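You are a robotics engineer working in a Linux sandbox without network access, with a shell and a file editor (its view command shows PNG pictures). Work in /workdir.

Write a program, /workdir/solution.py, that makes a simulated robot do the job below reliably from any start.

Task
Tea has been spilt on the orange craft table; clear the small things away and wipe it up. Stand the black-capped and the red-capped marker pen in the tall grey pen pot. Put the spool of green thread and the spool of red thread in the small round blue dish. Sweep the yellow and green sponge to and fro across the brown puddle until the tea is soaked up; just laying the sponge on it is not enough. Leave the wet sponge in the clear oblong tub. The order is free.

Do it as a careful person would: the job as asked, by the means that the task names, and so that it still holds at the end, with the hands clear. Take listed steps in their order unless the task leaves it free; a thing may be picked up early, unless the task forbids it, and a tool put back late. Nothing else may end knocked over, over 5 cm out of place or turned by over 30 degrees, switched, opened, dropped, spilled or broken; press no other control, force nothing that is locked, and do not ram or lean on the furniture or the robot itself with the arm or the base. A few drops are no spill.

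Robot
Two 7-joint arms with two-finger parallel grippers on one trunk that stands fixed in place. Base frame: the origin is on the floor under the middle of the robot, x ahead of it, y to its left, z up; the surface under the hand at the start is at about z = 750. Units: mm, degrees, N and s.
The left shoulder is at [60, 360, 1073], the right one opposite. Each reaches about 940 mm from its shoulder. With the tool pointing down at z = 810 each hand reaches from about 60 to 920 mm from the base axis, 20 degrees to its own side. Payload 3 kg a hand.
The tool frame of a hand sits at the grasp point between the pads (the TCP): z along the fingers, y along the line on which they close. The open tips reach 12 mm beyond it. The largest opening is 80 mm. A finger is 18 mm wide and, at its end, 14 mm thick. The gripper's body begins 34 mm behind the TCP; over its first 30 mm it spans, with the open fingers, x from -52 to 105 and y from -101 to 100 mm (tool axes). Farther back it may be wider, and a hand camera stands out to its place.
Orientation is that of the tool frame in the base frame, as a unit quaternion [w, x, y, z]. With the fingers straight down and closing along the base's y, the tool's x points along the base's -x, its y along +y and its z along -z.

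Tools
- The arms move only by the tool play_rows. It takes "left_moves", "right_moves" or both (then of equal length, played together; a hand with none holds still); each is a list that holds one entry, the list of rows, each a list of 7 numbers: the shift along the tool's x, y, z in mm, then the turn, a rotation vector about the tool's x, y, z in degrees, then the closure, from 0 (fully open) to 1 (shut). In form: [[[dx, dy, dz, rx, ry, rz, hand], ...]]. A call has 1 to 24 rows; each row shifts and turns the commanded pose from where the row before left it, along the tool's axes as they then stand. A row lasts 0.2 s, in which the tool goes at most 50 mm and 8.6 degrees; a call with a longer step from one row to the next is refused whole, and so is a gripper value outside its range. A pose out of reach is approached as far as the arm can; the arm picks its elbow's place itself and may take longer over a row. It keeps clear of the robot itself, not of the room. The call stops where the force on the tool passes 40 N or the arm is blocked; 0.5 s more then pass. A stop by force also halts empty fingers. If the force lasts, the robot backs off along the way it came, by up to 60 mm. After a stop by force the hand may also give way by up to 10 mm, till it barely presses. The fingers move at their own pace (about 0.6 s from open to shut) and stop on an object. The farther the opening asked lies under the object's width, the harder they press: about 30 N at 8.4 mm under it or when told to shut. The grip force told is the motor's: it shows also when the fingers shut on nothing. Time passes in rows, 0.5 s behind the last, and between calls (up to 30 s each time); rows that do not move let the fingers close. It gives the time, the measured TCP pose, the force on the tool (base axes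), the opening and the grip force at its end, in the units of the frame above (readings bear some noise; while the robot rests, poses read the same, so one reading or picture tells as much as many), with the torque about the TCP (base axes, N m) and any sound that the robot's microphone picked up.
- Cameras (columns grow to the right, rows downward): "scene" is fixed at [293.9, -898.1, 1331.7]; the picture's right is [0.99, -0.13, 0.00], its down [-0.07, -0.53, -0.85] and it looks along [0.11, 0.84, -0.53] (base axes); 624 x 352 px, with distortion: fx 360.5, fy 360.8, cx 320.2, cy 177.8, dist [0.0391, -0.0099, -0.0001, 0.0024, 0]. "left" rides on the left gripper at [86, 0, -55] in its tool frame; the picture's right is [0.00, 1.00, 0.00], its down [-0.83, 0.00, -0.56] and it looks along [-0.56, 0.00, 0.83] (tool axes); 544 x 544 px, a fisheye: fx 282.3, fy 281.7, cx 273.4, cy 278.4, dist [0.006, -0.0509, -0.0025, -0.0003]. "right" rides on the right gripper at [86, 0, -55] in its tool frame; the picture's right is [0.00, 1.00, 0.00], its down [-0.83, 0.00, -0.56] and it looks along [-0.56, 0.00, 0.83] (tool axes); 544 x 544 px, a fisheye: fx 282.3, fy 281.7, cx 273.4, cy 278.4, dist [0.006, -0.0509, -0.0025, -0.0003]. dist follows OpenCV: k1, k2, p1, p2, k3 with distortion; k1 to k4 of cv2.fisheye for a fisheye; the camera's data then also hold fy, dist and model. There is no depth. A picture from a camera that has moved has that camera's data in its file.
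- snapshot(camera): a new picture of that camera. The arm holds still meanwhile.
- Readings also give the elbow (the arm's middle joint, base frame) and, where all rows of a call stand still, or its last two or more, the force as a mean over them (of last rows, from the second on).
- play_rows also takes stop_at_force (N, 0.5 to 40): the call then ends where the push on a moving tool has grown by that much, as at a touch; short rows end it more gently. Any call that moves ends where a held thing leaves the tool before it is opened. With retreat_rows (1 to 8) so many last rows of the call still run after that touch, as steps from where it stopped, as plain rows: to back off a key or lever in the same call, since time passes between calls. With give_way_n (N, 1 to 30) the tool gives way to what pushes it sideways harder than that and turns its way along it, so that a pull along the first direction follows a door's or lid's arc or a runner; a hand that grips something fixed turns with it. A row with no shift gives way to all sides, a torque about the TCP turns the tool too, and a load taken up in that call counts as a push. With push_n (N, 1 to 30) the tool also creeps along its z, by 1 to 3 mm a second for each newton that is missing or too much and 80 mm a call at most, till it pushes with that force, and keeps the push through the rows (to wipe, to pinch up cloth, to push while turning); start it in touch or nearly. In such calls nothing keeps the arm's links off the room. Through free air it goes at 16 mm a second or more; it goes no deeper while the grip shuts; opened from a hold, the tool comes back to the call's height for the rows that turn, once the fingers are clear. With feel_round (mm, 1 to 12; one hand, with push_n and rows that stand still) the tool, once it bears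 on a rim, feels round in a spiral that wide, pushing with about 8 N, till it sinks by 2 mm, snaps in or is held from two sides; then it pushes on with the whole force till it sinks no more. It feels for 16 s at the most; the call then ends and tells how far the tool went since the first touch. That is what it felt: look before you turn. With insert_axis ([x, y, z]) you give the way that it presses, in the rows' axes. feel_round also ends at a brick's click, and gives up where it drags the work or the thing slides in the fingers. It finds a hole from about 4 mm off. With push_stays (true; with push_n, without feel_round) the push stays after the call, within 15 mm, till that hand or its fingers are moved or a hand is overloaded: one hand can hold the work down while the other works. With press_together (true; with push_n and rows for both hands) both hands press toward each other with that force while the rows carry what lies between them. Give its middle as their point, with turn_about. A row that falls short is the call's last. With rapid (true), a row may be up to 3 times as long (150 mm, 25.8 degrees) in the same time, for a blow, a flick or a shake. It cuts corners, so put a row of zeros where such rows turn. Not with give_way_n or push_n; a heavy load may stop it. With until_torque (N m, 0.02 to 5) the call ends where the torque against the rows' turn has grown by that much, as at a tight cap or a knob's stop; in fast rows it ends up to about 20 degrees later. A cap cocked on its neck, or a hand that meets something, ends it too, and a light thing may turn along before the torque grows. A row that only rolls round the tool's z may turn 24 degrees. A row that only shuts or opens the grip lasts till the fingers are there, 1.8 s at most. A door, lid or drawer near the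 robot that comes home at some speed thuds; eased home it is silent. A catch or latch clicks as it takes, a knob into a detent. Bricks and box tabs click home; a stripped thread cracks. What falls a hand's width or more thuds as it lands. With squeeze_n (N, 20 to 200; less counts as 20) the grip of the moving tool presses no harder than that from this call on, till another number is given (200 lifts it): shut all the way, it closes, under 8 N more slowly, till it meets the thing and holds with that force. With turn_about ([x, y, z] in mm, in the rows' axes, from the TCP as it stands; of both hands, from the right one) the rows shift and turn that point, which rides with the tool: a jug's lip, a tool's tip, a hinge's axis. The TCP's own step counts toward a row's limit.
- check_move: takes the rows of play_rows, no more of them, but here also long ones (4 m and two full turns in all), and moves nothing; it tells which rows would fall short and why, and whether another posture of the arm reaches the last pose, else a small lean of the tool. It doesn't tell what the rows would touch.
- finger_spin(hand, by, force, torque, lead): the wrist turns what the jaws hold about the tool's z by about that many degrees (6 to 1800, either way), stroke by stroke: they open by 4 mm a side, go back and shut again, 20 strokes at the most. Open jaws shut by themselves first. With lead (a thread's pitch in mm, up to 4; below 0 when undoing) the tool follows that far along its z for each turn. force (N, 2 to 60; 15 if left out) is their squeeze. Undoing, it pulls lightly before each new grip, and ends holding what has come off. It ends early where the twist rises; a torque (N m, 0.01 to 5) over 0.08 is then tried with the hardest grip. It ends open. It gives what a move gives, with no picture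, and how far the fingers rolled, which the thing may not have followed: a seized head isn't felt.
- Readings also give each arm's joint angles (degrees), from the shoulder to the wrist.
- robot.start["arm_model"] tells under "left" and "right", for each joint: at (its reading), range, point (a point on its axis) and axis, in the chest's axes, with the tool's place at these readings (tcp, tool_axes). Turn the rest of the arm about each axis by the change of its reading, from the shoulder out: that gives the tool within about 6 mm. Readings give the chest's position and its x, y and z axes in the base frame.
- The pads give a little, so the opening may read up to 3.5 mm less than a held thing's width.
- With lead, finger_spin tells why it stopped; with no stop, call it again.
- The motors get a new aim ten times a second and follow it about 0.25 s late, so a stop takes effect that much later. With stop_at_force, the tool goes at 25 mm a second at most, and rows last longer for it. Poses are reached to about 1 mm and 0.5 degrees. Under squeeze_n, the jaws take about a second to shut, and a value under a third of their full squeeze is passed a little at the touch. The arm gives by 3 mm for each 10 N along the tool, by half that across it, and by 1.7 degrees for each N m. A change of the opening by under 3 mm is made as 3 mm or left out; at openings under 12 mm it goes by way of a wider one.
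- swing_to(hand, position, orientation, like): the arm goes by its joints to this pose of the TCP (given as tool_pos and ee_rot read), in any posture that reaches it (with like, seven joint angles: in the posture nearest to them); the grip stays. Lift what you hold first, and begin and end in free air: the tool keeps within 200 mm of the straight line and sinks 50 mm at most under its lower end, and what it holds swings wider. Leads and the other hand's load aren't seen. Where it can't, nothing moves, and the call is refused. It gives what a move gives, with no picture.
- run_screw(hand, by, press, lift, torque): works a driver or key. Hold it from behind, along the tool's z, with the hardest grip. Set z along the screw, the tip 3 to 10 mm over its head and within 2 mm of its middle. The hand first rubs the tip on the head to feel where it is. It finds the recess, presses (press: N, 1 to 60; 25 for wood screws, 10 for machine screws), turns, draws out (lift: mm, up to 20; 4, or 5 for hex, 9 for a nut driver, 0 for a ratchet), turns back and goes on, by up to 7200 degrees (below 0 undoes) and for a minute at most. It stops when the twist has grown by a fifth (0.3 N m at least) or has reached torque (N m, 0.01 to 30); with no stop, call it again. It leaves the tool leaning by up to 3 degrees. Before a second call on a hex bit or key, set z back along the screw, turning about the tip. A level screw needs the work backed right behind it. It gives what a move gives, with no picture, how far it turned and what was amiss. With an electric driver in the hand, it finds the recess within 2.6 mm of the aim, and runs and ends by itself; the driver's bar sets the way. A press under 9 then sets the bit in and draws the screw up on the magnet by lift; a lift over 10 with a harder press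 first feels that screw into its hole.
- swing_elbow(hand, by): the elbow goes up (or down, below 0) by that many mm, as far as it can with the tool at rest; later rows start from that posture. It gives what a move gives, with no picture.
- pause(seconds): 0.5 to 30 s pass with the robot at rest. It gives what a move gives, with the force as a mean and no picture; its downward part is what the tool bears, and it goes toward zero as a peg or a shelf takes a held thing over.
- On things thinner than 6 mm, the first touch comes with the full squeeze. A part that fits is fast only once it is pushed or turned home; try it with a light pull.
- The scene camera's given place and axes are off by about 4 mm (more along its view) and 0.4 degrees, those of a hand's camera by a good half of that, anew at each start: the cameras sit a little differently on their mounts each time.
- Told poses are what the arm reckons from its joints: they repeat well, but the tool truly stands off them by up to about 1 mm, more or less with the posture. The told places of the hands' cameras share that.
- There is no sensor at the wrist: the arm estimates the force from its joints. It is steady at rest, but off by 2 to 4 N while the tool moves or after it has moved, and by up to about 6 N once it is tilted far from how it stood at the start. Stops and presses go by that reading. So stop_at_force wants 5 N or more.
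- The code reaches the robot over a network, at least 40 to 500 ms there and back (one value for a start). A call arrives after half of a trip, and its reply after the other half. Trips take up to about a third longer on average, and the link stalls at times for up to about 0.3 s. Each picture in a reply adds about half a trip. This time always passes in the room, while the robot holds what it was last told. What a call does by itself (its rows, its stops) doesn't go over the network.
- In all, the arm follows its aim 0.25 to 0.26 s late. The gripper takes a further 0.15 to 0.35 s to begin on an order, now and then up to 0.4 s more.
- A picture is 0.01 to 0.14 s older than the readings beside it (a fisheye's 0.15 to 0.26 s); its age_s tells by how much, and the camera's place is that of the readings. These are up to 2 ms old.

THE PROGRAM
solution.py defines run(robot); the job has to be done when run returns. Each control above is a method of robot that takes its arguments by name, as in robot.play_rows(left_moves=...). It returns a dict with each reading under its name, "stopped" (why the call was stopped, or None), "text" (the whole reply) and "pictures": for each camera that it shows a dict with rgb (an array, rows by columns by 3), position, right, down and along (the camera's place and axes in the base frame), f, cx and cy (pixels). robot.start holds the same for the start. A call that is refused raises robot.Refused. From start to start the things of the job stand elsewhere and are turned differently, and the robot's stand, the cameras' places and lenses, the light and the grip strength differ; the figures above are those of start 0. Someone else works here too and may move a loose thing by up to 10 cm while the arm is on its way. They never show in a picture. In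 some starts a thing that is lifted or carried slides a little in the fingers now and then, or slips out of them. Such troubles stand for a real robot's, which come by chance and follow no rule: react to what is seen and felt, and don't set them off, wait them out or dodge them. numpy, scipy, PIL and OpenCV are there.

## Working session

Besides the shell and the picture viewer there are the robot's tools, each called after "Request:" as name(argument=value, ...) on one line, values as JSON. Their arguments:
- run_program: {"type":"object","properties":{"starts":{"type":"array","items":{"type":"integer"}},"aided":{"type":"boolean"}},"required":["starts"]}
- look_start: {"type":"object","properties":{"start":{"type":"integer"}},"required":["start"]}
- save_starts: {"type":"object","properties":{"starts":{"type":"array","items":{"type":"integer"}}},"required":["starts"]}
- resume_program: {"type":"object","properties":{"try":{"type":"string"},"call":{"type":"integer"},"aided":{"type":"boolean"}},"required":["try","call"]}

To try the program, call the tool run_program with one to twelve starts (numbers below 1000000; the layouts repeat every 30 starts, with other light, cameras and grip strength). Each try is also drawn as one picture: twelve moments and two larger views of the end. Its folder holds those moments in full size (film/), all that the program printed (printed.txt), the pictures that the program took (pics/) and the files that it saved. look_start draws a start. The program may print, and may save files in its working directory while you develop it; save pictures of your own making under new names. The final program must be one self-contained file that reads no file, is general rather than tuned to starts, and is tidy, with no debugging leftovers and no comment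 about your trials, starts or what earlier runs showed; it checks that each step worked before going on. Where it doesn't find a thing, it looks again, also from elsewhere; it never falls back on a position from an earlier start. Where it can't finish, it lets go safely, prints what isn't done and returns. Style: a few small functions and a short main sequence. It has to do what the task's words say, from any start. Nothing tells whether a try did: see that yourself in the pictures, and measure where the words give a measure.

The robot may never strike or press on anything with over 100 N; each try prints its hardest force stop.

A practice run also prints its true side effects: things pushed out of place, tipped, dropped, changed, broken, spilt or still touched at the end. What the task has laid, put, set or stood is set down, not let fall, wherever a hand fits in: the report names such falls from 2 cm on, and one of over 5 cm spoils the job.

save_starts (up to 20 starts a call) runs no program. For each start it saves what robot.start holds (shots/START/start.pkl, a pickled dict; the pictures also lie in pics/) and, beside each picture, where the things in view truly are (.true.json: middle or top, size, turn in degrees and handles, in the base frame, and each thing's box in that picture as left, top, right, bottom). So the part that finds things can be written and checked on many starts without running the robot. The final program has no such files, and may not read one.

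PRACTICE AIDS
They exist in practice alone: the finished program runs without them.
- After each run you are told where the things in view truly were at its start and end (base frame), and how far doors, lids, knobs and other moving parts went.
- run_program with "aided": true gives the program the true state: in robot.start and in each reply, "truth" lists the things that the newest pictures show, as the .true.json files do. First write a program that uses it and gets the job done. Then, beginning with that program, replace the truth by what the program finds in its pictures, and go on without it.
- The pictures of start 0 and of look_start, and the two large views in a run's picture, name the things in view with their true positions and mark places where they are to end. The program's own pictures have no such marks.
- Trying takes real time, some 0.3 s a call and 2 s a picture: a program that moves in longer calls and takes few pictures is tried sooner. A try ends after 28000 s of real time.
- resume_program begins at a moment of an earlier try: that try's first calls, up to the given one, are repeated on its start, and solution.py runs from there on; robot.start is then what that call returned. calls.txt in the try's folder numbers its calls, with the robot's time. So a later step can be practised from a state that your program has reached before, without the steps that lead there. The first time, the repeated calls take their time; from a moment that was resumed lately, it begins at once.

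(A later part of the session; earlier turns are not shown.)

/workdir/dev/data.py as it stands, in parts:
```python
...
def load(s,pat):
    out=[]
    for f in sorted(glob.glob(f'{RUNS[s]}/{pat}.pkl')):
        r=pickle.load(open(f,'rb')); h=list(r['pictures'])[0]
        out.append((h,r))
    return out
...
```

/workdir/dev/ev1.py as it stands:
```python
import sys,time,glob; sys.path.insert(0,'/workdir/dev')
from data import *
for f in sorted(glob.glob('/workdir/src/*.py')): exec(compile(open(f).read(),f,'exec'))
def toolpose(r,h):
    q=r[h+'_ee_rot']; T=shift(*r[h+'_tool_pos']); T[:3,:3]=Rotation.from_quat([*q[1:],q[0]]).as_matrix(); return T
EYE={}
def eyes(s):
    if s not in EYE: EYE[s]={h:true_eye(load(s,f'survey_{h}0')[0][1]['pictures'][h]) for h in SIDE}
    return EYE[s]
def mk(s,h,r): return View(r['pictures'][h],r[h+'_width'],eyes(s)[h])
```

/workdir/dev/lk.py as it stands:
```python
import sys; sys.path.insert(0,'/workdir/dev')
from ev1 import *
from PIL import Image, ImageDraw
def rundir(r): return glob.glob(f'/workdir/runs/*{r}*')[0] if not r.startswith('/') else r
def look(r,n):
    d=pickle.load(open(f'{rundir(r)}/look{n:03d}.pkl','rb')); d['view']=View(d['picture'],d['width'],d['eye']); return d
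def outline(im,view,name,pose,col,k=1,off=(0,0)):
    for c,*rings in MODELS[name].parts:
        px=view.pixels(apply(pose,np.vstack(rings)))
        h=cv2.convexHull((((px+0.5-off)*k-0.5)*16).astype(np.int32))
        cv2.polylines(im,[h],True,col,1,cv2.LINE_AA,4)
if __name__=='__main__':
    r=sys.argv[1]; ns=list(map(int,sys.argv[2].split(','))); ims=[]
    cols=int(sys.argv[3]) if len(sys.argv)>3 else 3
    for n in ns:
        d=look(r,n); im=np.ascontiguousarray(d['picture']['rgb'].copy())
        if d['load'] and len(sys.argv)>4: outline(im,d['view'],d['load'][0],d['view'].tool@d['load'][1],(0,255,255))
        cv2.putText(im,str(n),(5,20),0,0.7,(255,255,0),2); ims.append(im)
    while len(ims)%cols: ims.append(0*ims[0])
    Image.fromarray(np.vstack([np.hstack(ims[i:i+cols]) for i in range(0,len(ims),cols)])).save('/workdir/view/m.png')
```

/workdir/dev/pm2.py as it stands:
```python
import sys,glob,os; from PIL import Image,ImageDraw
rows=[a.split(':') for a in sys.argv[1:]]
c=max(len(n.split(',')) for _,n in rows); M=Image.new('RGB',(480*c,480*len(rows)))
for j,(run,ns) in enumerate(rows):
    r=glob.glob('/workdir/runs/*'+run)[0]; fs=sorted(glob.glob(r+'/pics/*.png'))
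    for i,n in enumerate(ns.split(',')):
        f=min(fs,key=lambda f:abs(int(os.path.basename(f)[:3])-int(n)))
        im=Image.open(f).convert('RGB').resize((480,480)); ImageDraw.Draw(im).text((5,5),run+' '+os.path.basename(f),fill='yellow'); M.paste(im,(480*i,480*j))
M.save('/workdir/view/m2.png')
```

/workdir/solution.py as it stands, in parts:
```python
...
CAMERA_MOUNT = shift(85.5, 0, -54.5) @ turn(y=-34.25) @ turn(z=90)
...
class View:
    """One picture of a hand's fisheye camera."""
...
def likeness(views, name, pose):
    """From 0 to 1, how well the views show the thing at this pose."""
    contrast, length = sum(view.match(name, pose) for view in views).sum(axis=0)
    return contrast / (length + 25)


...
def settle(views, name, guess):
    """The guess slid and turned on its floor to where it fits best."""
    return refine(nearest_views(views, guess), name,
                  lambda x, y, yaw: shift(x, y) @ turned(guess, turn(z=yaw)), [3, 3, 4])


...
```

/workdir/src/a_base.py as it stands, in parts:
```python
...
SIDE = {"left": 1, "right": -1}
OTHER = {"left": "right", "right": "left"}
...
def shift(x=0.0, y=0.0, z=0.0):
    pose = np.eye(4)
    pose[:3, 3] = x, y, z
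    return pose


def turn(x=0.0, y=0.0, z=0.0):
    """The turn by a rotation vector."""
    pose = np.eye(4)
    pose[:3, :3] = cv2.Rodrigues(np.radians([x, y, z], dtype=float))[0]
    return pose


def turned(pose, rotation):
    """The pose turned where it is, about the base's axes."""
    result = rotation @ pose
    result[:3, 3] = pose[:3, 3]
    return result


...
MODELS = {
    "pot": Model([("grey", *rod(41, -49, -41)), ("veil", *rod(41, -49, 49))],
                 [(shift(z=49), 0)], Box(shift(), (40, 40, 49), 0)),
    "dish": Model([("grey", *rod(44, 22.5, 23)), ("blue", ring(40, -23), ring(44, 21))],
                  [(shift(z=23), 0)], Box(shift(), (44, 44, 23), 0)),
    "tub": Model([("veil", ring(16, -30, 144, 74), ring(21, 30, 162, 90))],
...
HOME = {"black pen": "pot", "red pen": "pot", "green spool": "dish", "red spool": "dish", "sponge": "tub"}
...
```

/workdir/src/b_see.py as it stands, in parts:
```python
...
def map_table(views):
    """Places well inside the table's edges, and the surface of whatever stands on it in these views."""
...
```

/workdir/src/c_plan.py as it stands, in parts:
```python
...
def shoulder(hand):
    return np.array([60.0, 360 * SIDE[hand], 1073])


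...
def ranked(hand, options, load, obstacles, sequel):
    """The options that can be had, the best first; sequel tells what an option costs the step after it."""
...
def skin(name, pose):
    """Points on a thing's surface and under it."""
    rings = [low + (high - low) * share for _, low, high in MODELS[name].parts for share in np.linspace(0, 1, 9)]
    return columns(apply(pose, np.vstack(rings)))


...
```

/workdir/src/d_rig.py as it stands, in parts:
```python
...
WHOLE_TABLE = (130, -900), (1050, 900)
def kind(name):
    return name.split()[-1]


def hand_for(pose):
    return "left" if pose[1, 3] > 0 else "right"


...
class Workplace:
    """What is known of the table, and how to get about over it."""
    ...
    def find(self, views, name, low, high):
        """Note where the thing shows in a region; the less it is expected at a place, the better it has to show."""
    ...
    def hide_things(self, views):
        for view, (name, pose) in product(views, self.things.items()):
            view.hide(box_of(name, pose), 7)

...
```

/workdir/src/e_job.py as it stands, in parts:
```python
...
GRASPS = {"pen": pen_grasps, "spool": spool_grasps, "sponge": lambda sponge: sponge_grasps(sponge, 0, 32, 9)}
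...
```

View /workdir/view/m2.png

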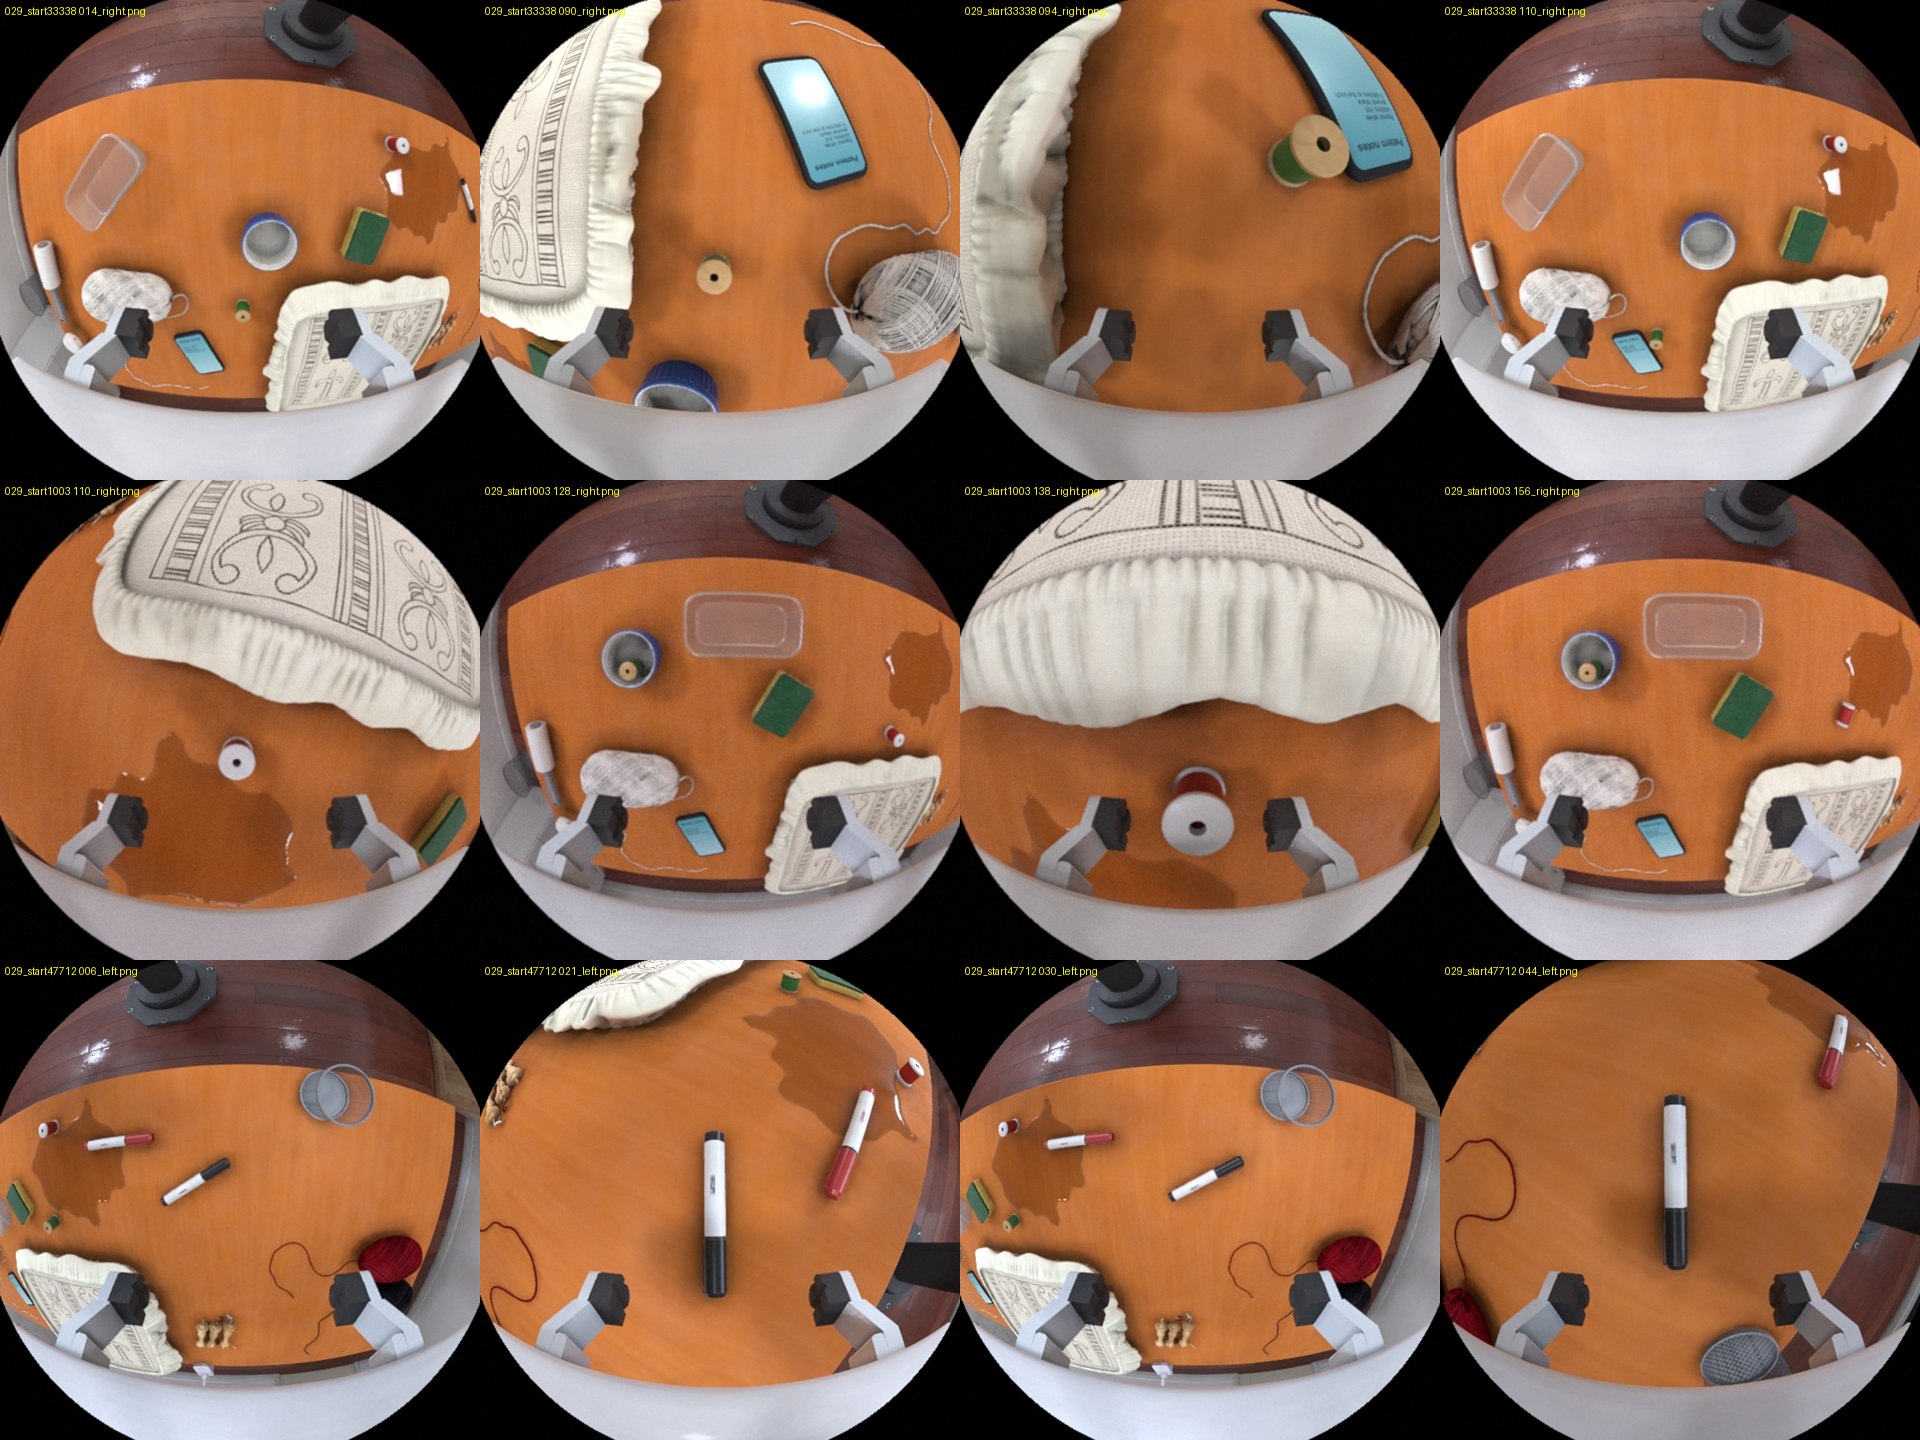

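```bash
cd /workdir && export OMP_NUM_THREADS=1 OPENBLAS_NUM_THREADS=1 && sed -n 1,40p dev/ev2.py | cut -c1-220; ls shots | tr '\n' ' '; nproc
```

```text
import sys,time; sys.path.insert(0,'dev')
from ev1 import *
TN={'pot':'pen pot','dish':'dish for yarn ends','tub':'plastic tub','sponge':'sponge','black pen':'marker pen','red pen':'marker pen','green spool':'thread spool','red spool':'thread spool'}
def err(name,pose,T):
    c=[t for t in T if t['name']==TN[name]]
    if not c: return None
    t=min(c,key=lambda t:np.hypot(*(np.array(t['centre'][:2])-pose[:2,3])))
    e=pose[:2,3]-t['centre'][:2]
    dy=0
    if 'pen' in name: dy=(np.degrees(np.arctan2(pose[1,2],pose[0,2]))-t['yaw']+180)%360-180
    if name=='tub': dy=(np.degrees(np.arctan2(pose[1,0],pose[0,0]))-t['yaw']+90)%180-90
    if name=='sponge':
        C=np.array(t['corners']); d=C[1:3]-C[0:2]; d=d[np.argmax(np.linalg.norm(d,axis=1))]
        dy=(np.degrees(np.arctan2(pose[1,0],pose[0,0])-np.arctan2(d[1],d[0]))+90)%180-90
    return e[0],e[1],dy
if __name__=='__main__':
  a,b=int(sys.argv[1]),int(sys.argv[2])
  for s in range(a,b):
    t0=time.time()
    views=[mk(s,h,r) for h,r in load(s,'survey*')]; T=truth(s); out=[]
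    for name in MODELS:
        p=locate(views,name,(200,-800),(1000,800))
        if p is None: out.append(name+':NONE'); continue
        e=err(name,p,T)
        out.append('%s:%s L%.2f'%(name[:7],'(%.0f,%.0f,%.0f)'%e if e else '?',likeness(nearest_views(views,p),name,p)))
    print(s,' '.join(out),'%.0fs'%(time.time()-t0),flush=True)
0 1 10 11 12 13 14 15 16 17 18 19 2 20 21 22 23 24 25 26 27 28 29 3 30 31 32 33 34 35 36 37 38 39 4 5 6 7 8 9 1
```

```bash
cd /workdir && export OMP_NUM_THREADS=1 OPENBLAS_NUM_THREADS=1 && sed -n 1,30p dev/ev1.py | cut -c1-200; ls dev/../data* 2>/dev/null | head; cat dev/data.py | head -30 | cut -c1-200
```

```text
import sys,time,glob; sys.path.insert(0,'/workdir/dev')
from data import *
for f in sorted(glob.glob('/workdir/src/*.py')): exec(compile(open(f).read(),f,'exec'))
def toolpose(r,h):
    q=r[h+'_ee_rot']; T=shift(*r[h+'_tool_pos']); T[:3,:3]=Rotation.from_quat([*q[1:],q[0]]).as_matrix(); return T
EYE={}
def eyes(s):
    if s not in EYE: EYE[s]={h:true_eye(load(s,f'survey_{h}0')[0][1]['pictures'][h]) for h in SIDE}
    return EYE[s]
def mk(s,h,r): return View(r['pictures'][h],r[h+'_width'],eyes(s)[h])
import pickle,glob,numpy as np,re
RUNS={int(re.search(r'start(\d+)',d).group(1)):d for d in glob.glob('/workdir/runs/00[89]_start*')+glob.glob('/workdir/runs/010_start*')}
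def load(s,pat):
    out=[]
    for f in sorted(glob.glob(f'{RUNS[s]}/{pat}.pkl')):
        r=pickle.load(open(f,'rb')); h=list(r['pictures'])[0]
        out.append((h,r))
    return out
def truth(s):
    T={}
    for h,r in load(s,'survey*'):
        for t in r['truth']: T[(t['name'],tuple(t['centre']))]=t
    return list(T.values())
```

```bash
cd /workdir && export OMP_NUM_THREADS=1 OPENBLAS_NUM_THREADS=1 && cat > dev/mc.py <<'E'
# how often does a moved thing have no grasp option?
import sys,pickle,os; sys.path.insert(0,'dev')
from ev2 import *
def scene(s):
    f=f'/tmp/scene{s}.pkl'
    if os.path.exists(f): return pickle.load(open(f,'rb'))
    views=[mk(s,h,r) for h,r in load(s,'survey*')]
    p=Workplace(None)
    for name in MODELS: p.find(views,name,*WHOLE_TABLE)
    p.hide_things(views); spots,clutter=map_table(views)
    pickle.dump((p.things,spots,clutter),open(f,'wb')); return p.things,spots,clutter
if __name__=='__main__':
  rng=np.random.default_rng(0); tot={}
  for s in range(40,70):
    things,spots,clutter=scene(s); out=[]
    for name in HOME:
        obst=np.vstack([clutter,*(skin(n,p) for n,p in things.items() if n!=name)]); tree=KDTree(obst[:,:2])
        bad=far=n=0
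        for k in range(10):
            a=k*36+rng.uniform(0,36); d=rng.uniform(45,100)
            pose=shift(d*np.cos(np.radians(a)),d*np.sin(np.radians(a)))@turned(things[name],turn(z=rng.uniform(-10,10)))
            if tree.query(skin(name,pose)[:,:2])[0].min()<3: continue
            n+=1
            ok=any(next(ranked(h,[o._replace(leeway=l) for o in GRASPS[kind(name)](pose)],None,obst,lambda o:0),None) is not None for l in (0,8) for h in (hand_for(pose),OTHER[hand_for(pose)]))
            if not ok:
                dist=min(np.linalg.norm(pose[:3,3]-shoulder(h)) for h in SIDE); bad+=1; far+=dist>947
                out.append('%s(%.0f,%.0f)d%.0f'%(name,*pose[:2,3],dist))
        t=tot.setdefault(kind(name),np.zeros(3,int)); t+=(n,bad,far)
    print(s,out,flush=True)
  print(tot)
E
timeout 570 python dev/mc.py
```

```text
40 []
41 []
42 []
43 []
44 []
45 []
46 ['red pen(892,234)d898', 'red pen(891,164)d909']
47 ['red pen(914,524)d924', 'red pen(916,491)d921']
48 ['black pen(783,71)d839']
49 []
50 []
51 []
52 []
53 []
54 []
55 []
56 []
57 []
58 []
59 []
```

```bash
cd /workdir && export OMP_NUM_THREADS=1 OPENBLAS_NUM_THREADS=1 && sed -i 's/for s in range(40,70)/for s in range(int(sys.argv[1]),int(sys.argv[2]))/' dev/mc.py && timeout 570 python dev/mc.py 60 70
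```

```text
60 []
61 []
62 []
63 []
64 []
65 []
66 []
67 []
68 ['green spool(984,-298)d974', 'green spool(969,-391)d958', 'green spool(1012,-325)d999']
69 []
{'pen': array([189,   0,   0]), 'spool': array([172,   3,   3]), 'sponge': array([80,  0,  0])}
```

```bash
cd /workdir && export OMP_NUM_THREADS=1 OPENBLAS_NUM_THREADS=1 && rm -f view/tea.png && python dev/tea.py 029 && cmp solution.py runs/029_start999983/solution.py && echo same
```

```text
same
```

View /workdir/view/tea.png

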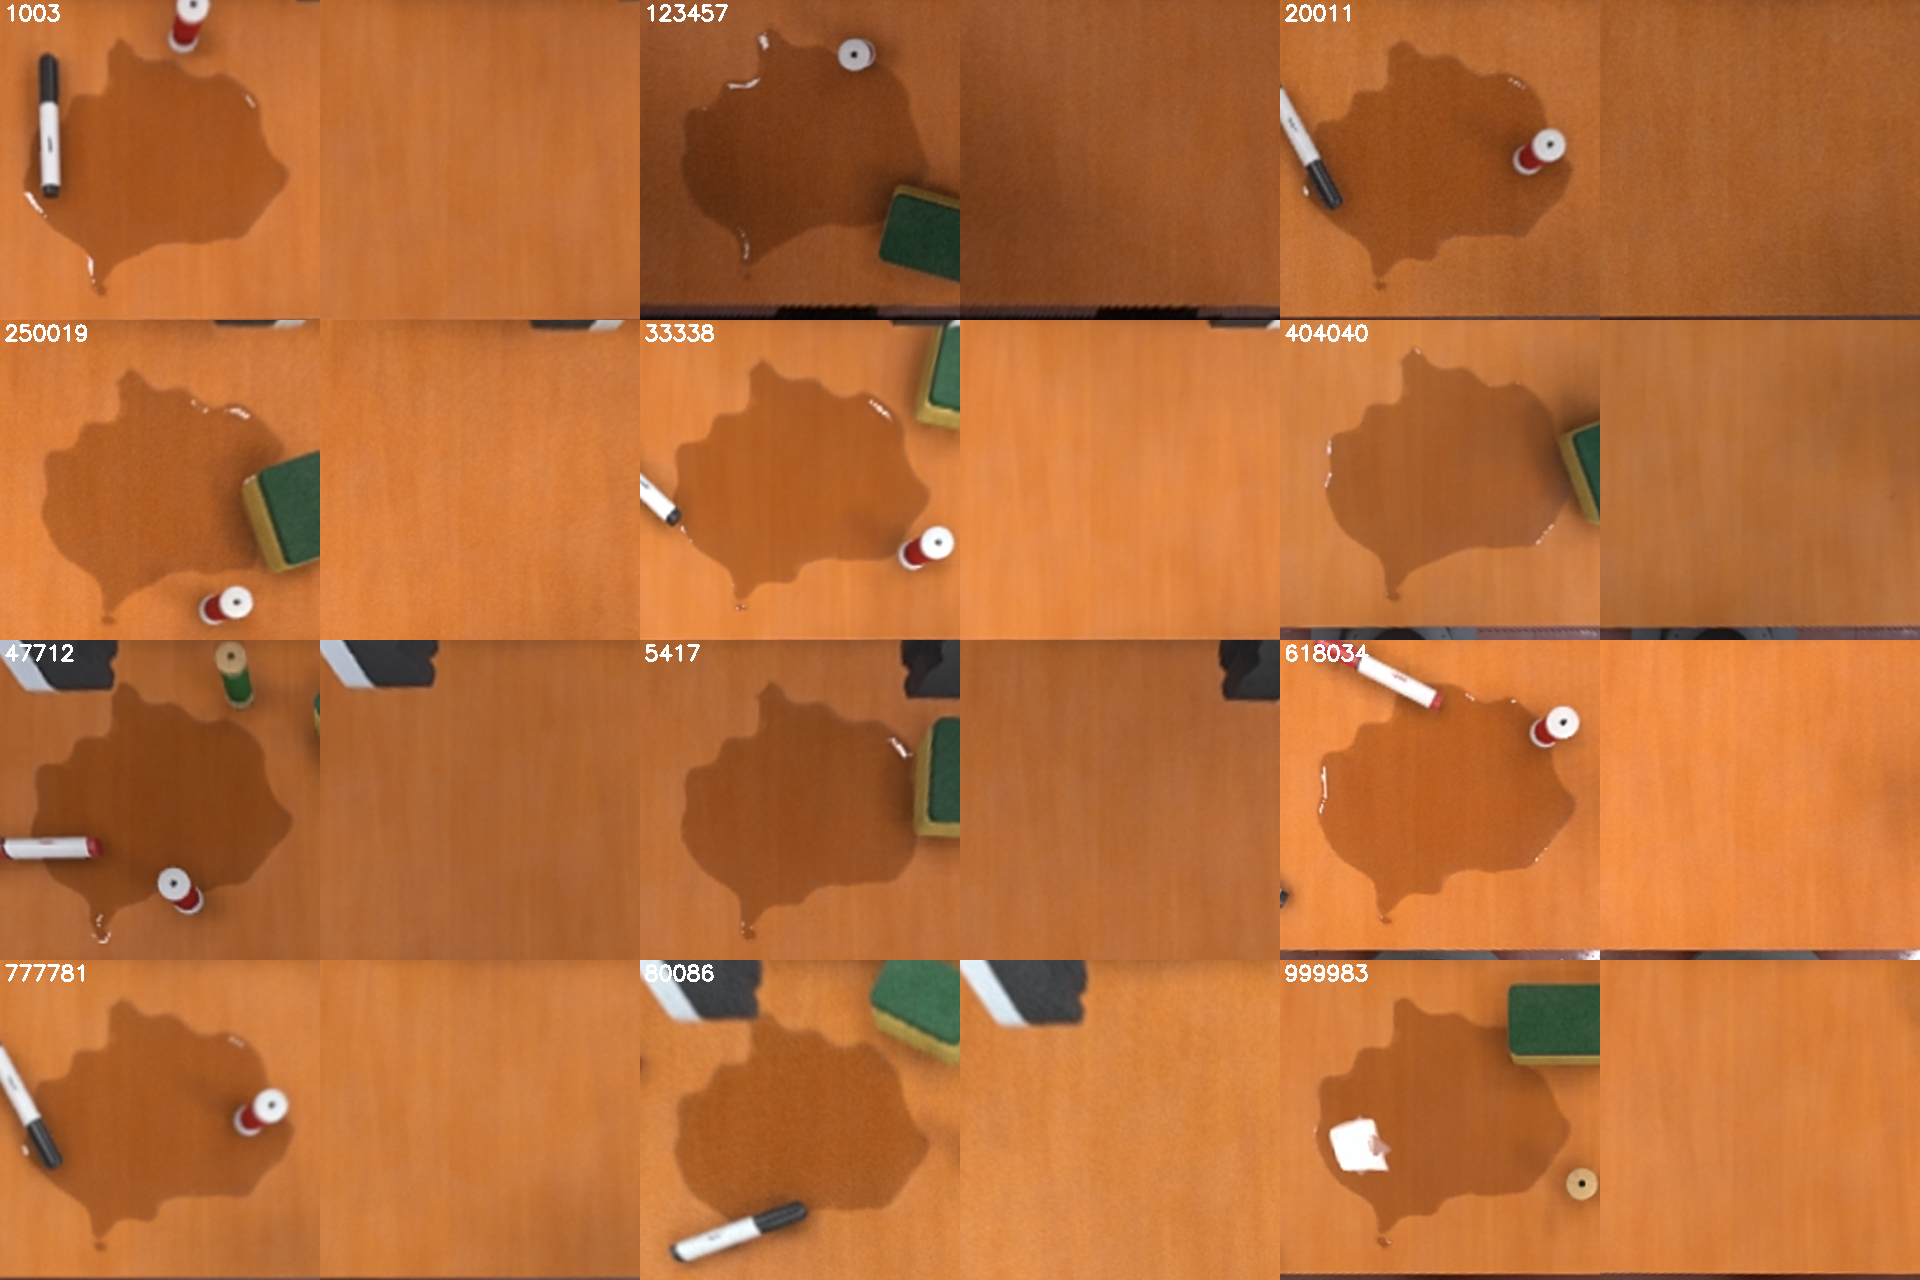

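```bash
cd /workdir && cat runs/02[6789]_*/printed.txt | grep -v "neither" | sed 's/\(black\|red\|green\) //' | sort | uniq -c; echo "tries with slips: $(grep -l slipped runs/02[6789]_*/printed.txt | wc -l)"; ls runs/029_start250019/pics | grep png | sed -n 4,24p | tr '\n' ' '; grep -nE "open\(|pickle|truth|import os|json" solution.py | head; python - <<'E'
import glob,os
fs=sorted(glob.glob('/workdir/runs/029_start250019/pics/*_left.png'))
ns=[os.path.basename(f)[:3] for f in fs[4:12]]
os.system('python dev/pm2.py 029_start250019:'+','.join(ns[:4])+' 029_start250019:'+','.join(ns[4:]))
E
```

```text
     41 done
      1 not done: the spool is not seen in the dish
      1 trying again: the fingers met something at the pen
      1 trying again: the fingers met something at the spool
      1 trying again: the fingers missed the pen
      2 trying again: the fingers missed the sponge
      1 trying again: the fingers missed the spool
      3 trying again: the pen is not between the fingers
     14 trying again: the pen slipped out
      4 trying again: the spool is not between the fingers
      1 trying again: the spool slipped out
tries with slips: 13
003_left.png 006_left.png 008_left.png 011_right.png 013_right.png 016_right.png 022_left.png 026_left.png 029_left.png 042_left.png 046_left.png 052_left.png 058_left.png 062_left.png 067_left.png 071_left.png 079_left.png 085_left.png 088_left.png 093_right.png 097_right.png 
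```

View /workdir/view/m2.png

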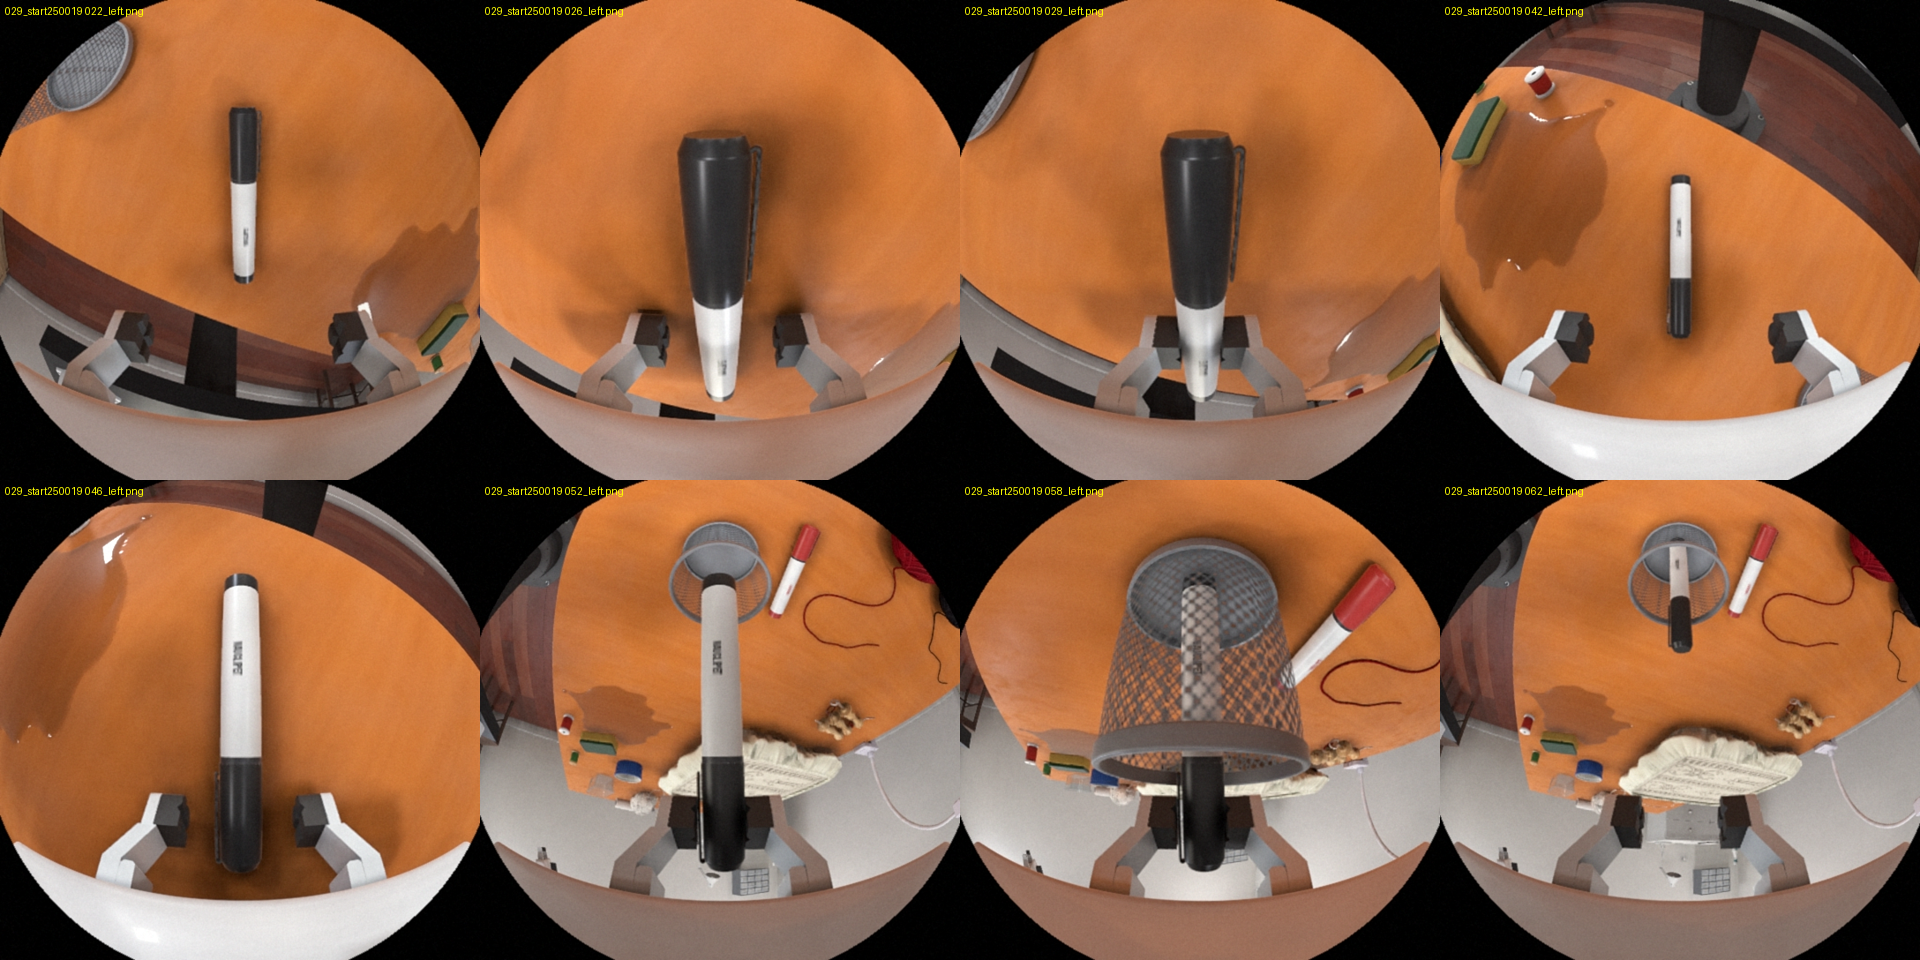

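```bash
cd /workdir && export OMP_NUM_THREADS=1 OPENBLAS_NUM_THREADS=1 && python - <<'E'
import sys,json,glob; sys.path.insert(0,'/workdir/dev')
from lk import *
def view(f):
    d=json.load(open(f)); d['rgb']=np.array(Image.open(f[:-5]+'.png').convert('RGB'))
    for k in ('position','right','down','along'): d[k]=np.array(d[k],float)
    d.setdefault('f',d.get('fx'))
    return View(d,80,CAMERA_MOUNT[:3,3])
for n in (0,3,6,8,22,52):
    v=view(f'runs/029_start250019/pics/{n:03d}_left.json')
    print(n,'tool z %.0f'%v.tool[2,3],[(tuple(p[:2,3].round().tolist()),round(float(likeness([v],'pot',p)),2)) for p in (settle([v],'pot',shift(672,377,799)),settle([v],'pot',shift(703,425,799)))])
E
cmp solution.py runs/029_start999983/solution.py && echo "final file = last file run"
```

```text
0 tool z 1059 [((672.0, 380.0), 0.77), ((672.0, 380.0), 0.77)]
3 tool z 1100 [((672.0, 379.0), 0.75), ((703.0, 427.0), 0.11)]
6 tool z 1080 [((672.0, 378.0), 0.77), ((672.0, 378.0), 0.77)]
8 tool z 1101 [((672.0, 376.0), 0.81), ((713.0, 430.0), 0.08)]
22 tool z 864 [((666.0, 385.0), 0.03), ((704.0, 428.0), 0.69)]
52 tool z 1018 [((666.0, 372.0), 0.05), ((703.0, 427.0), 0.73)]
final file = last file run
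```

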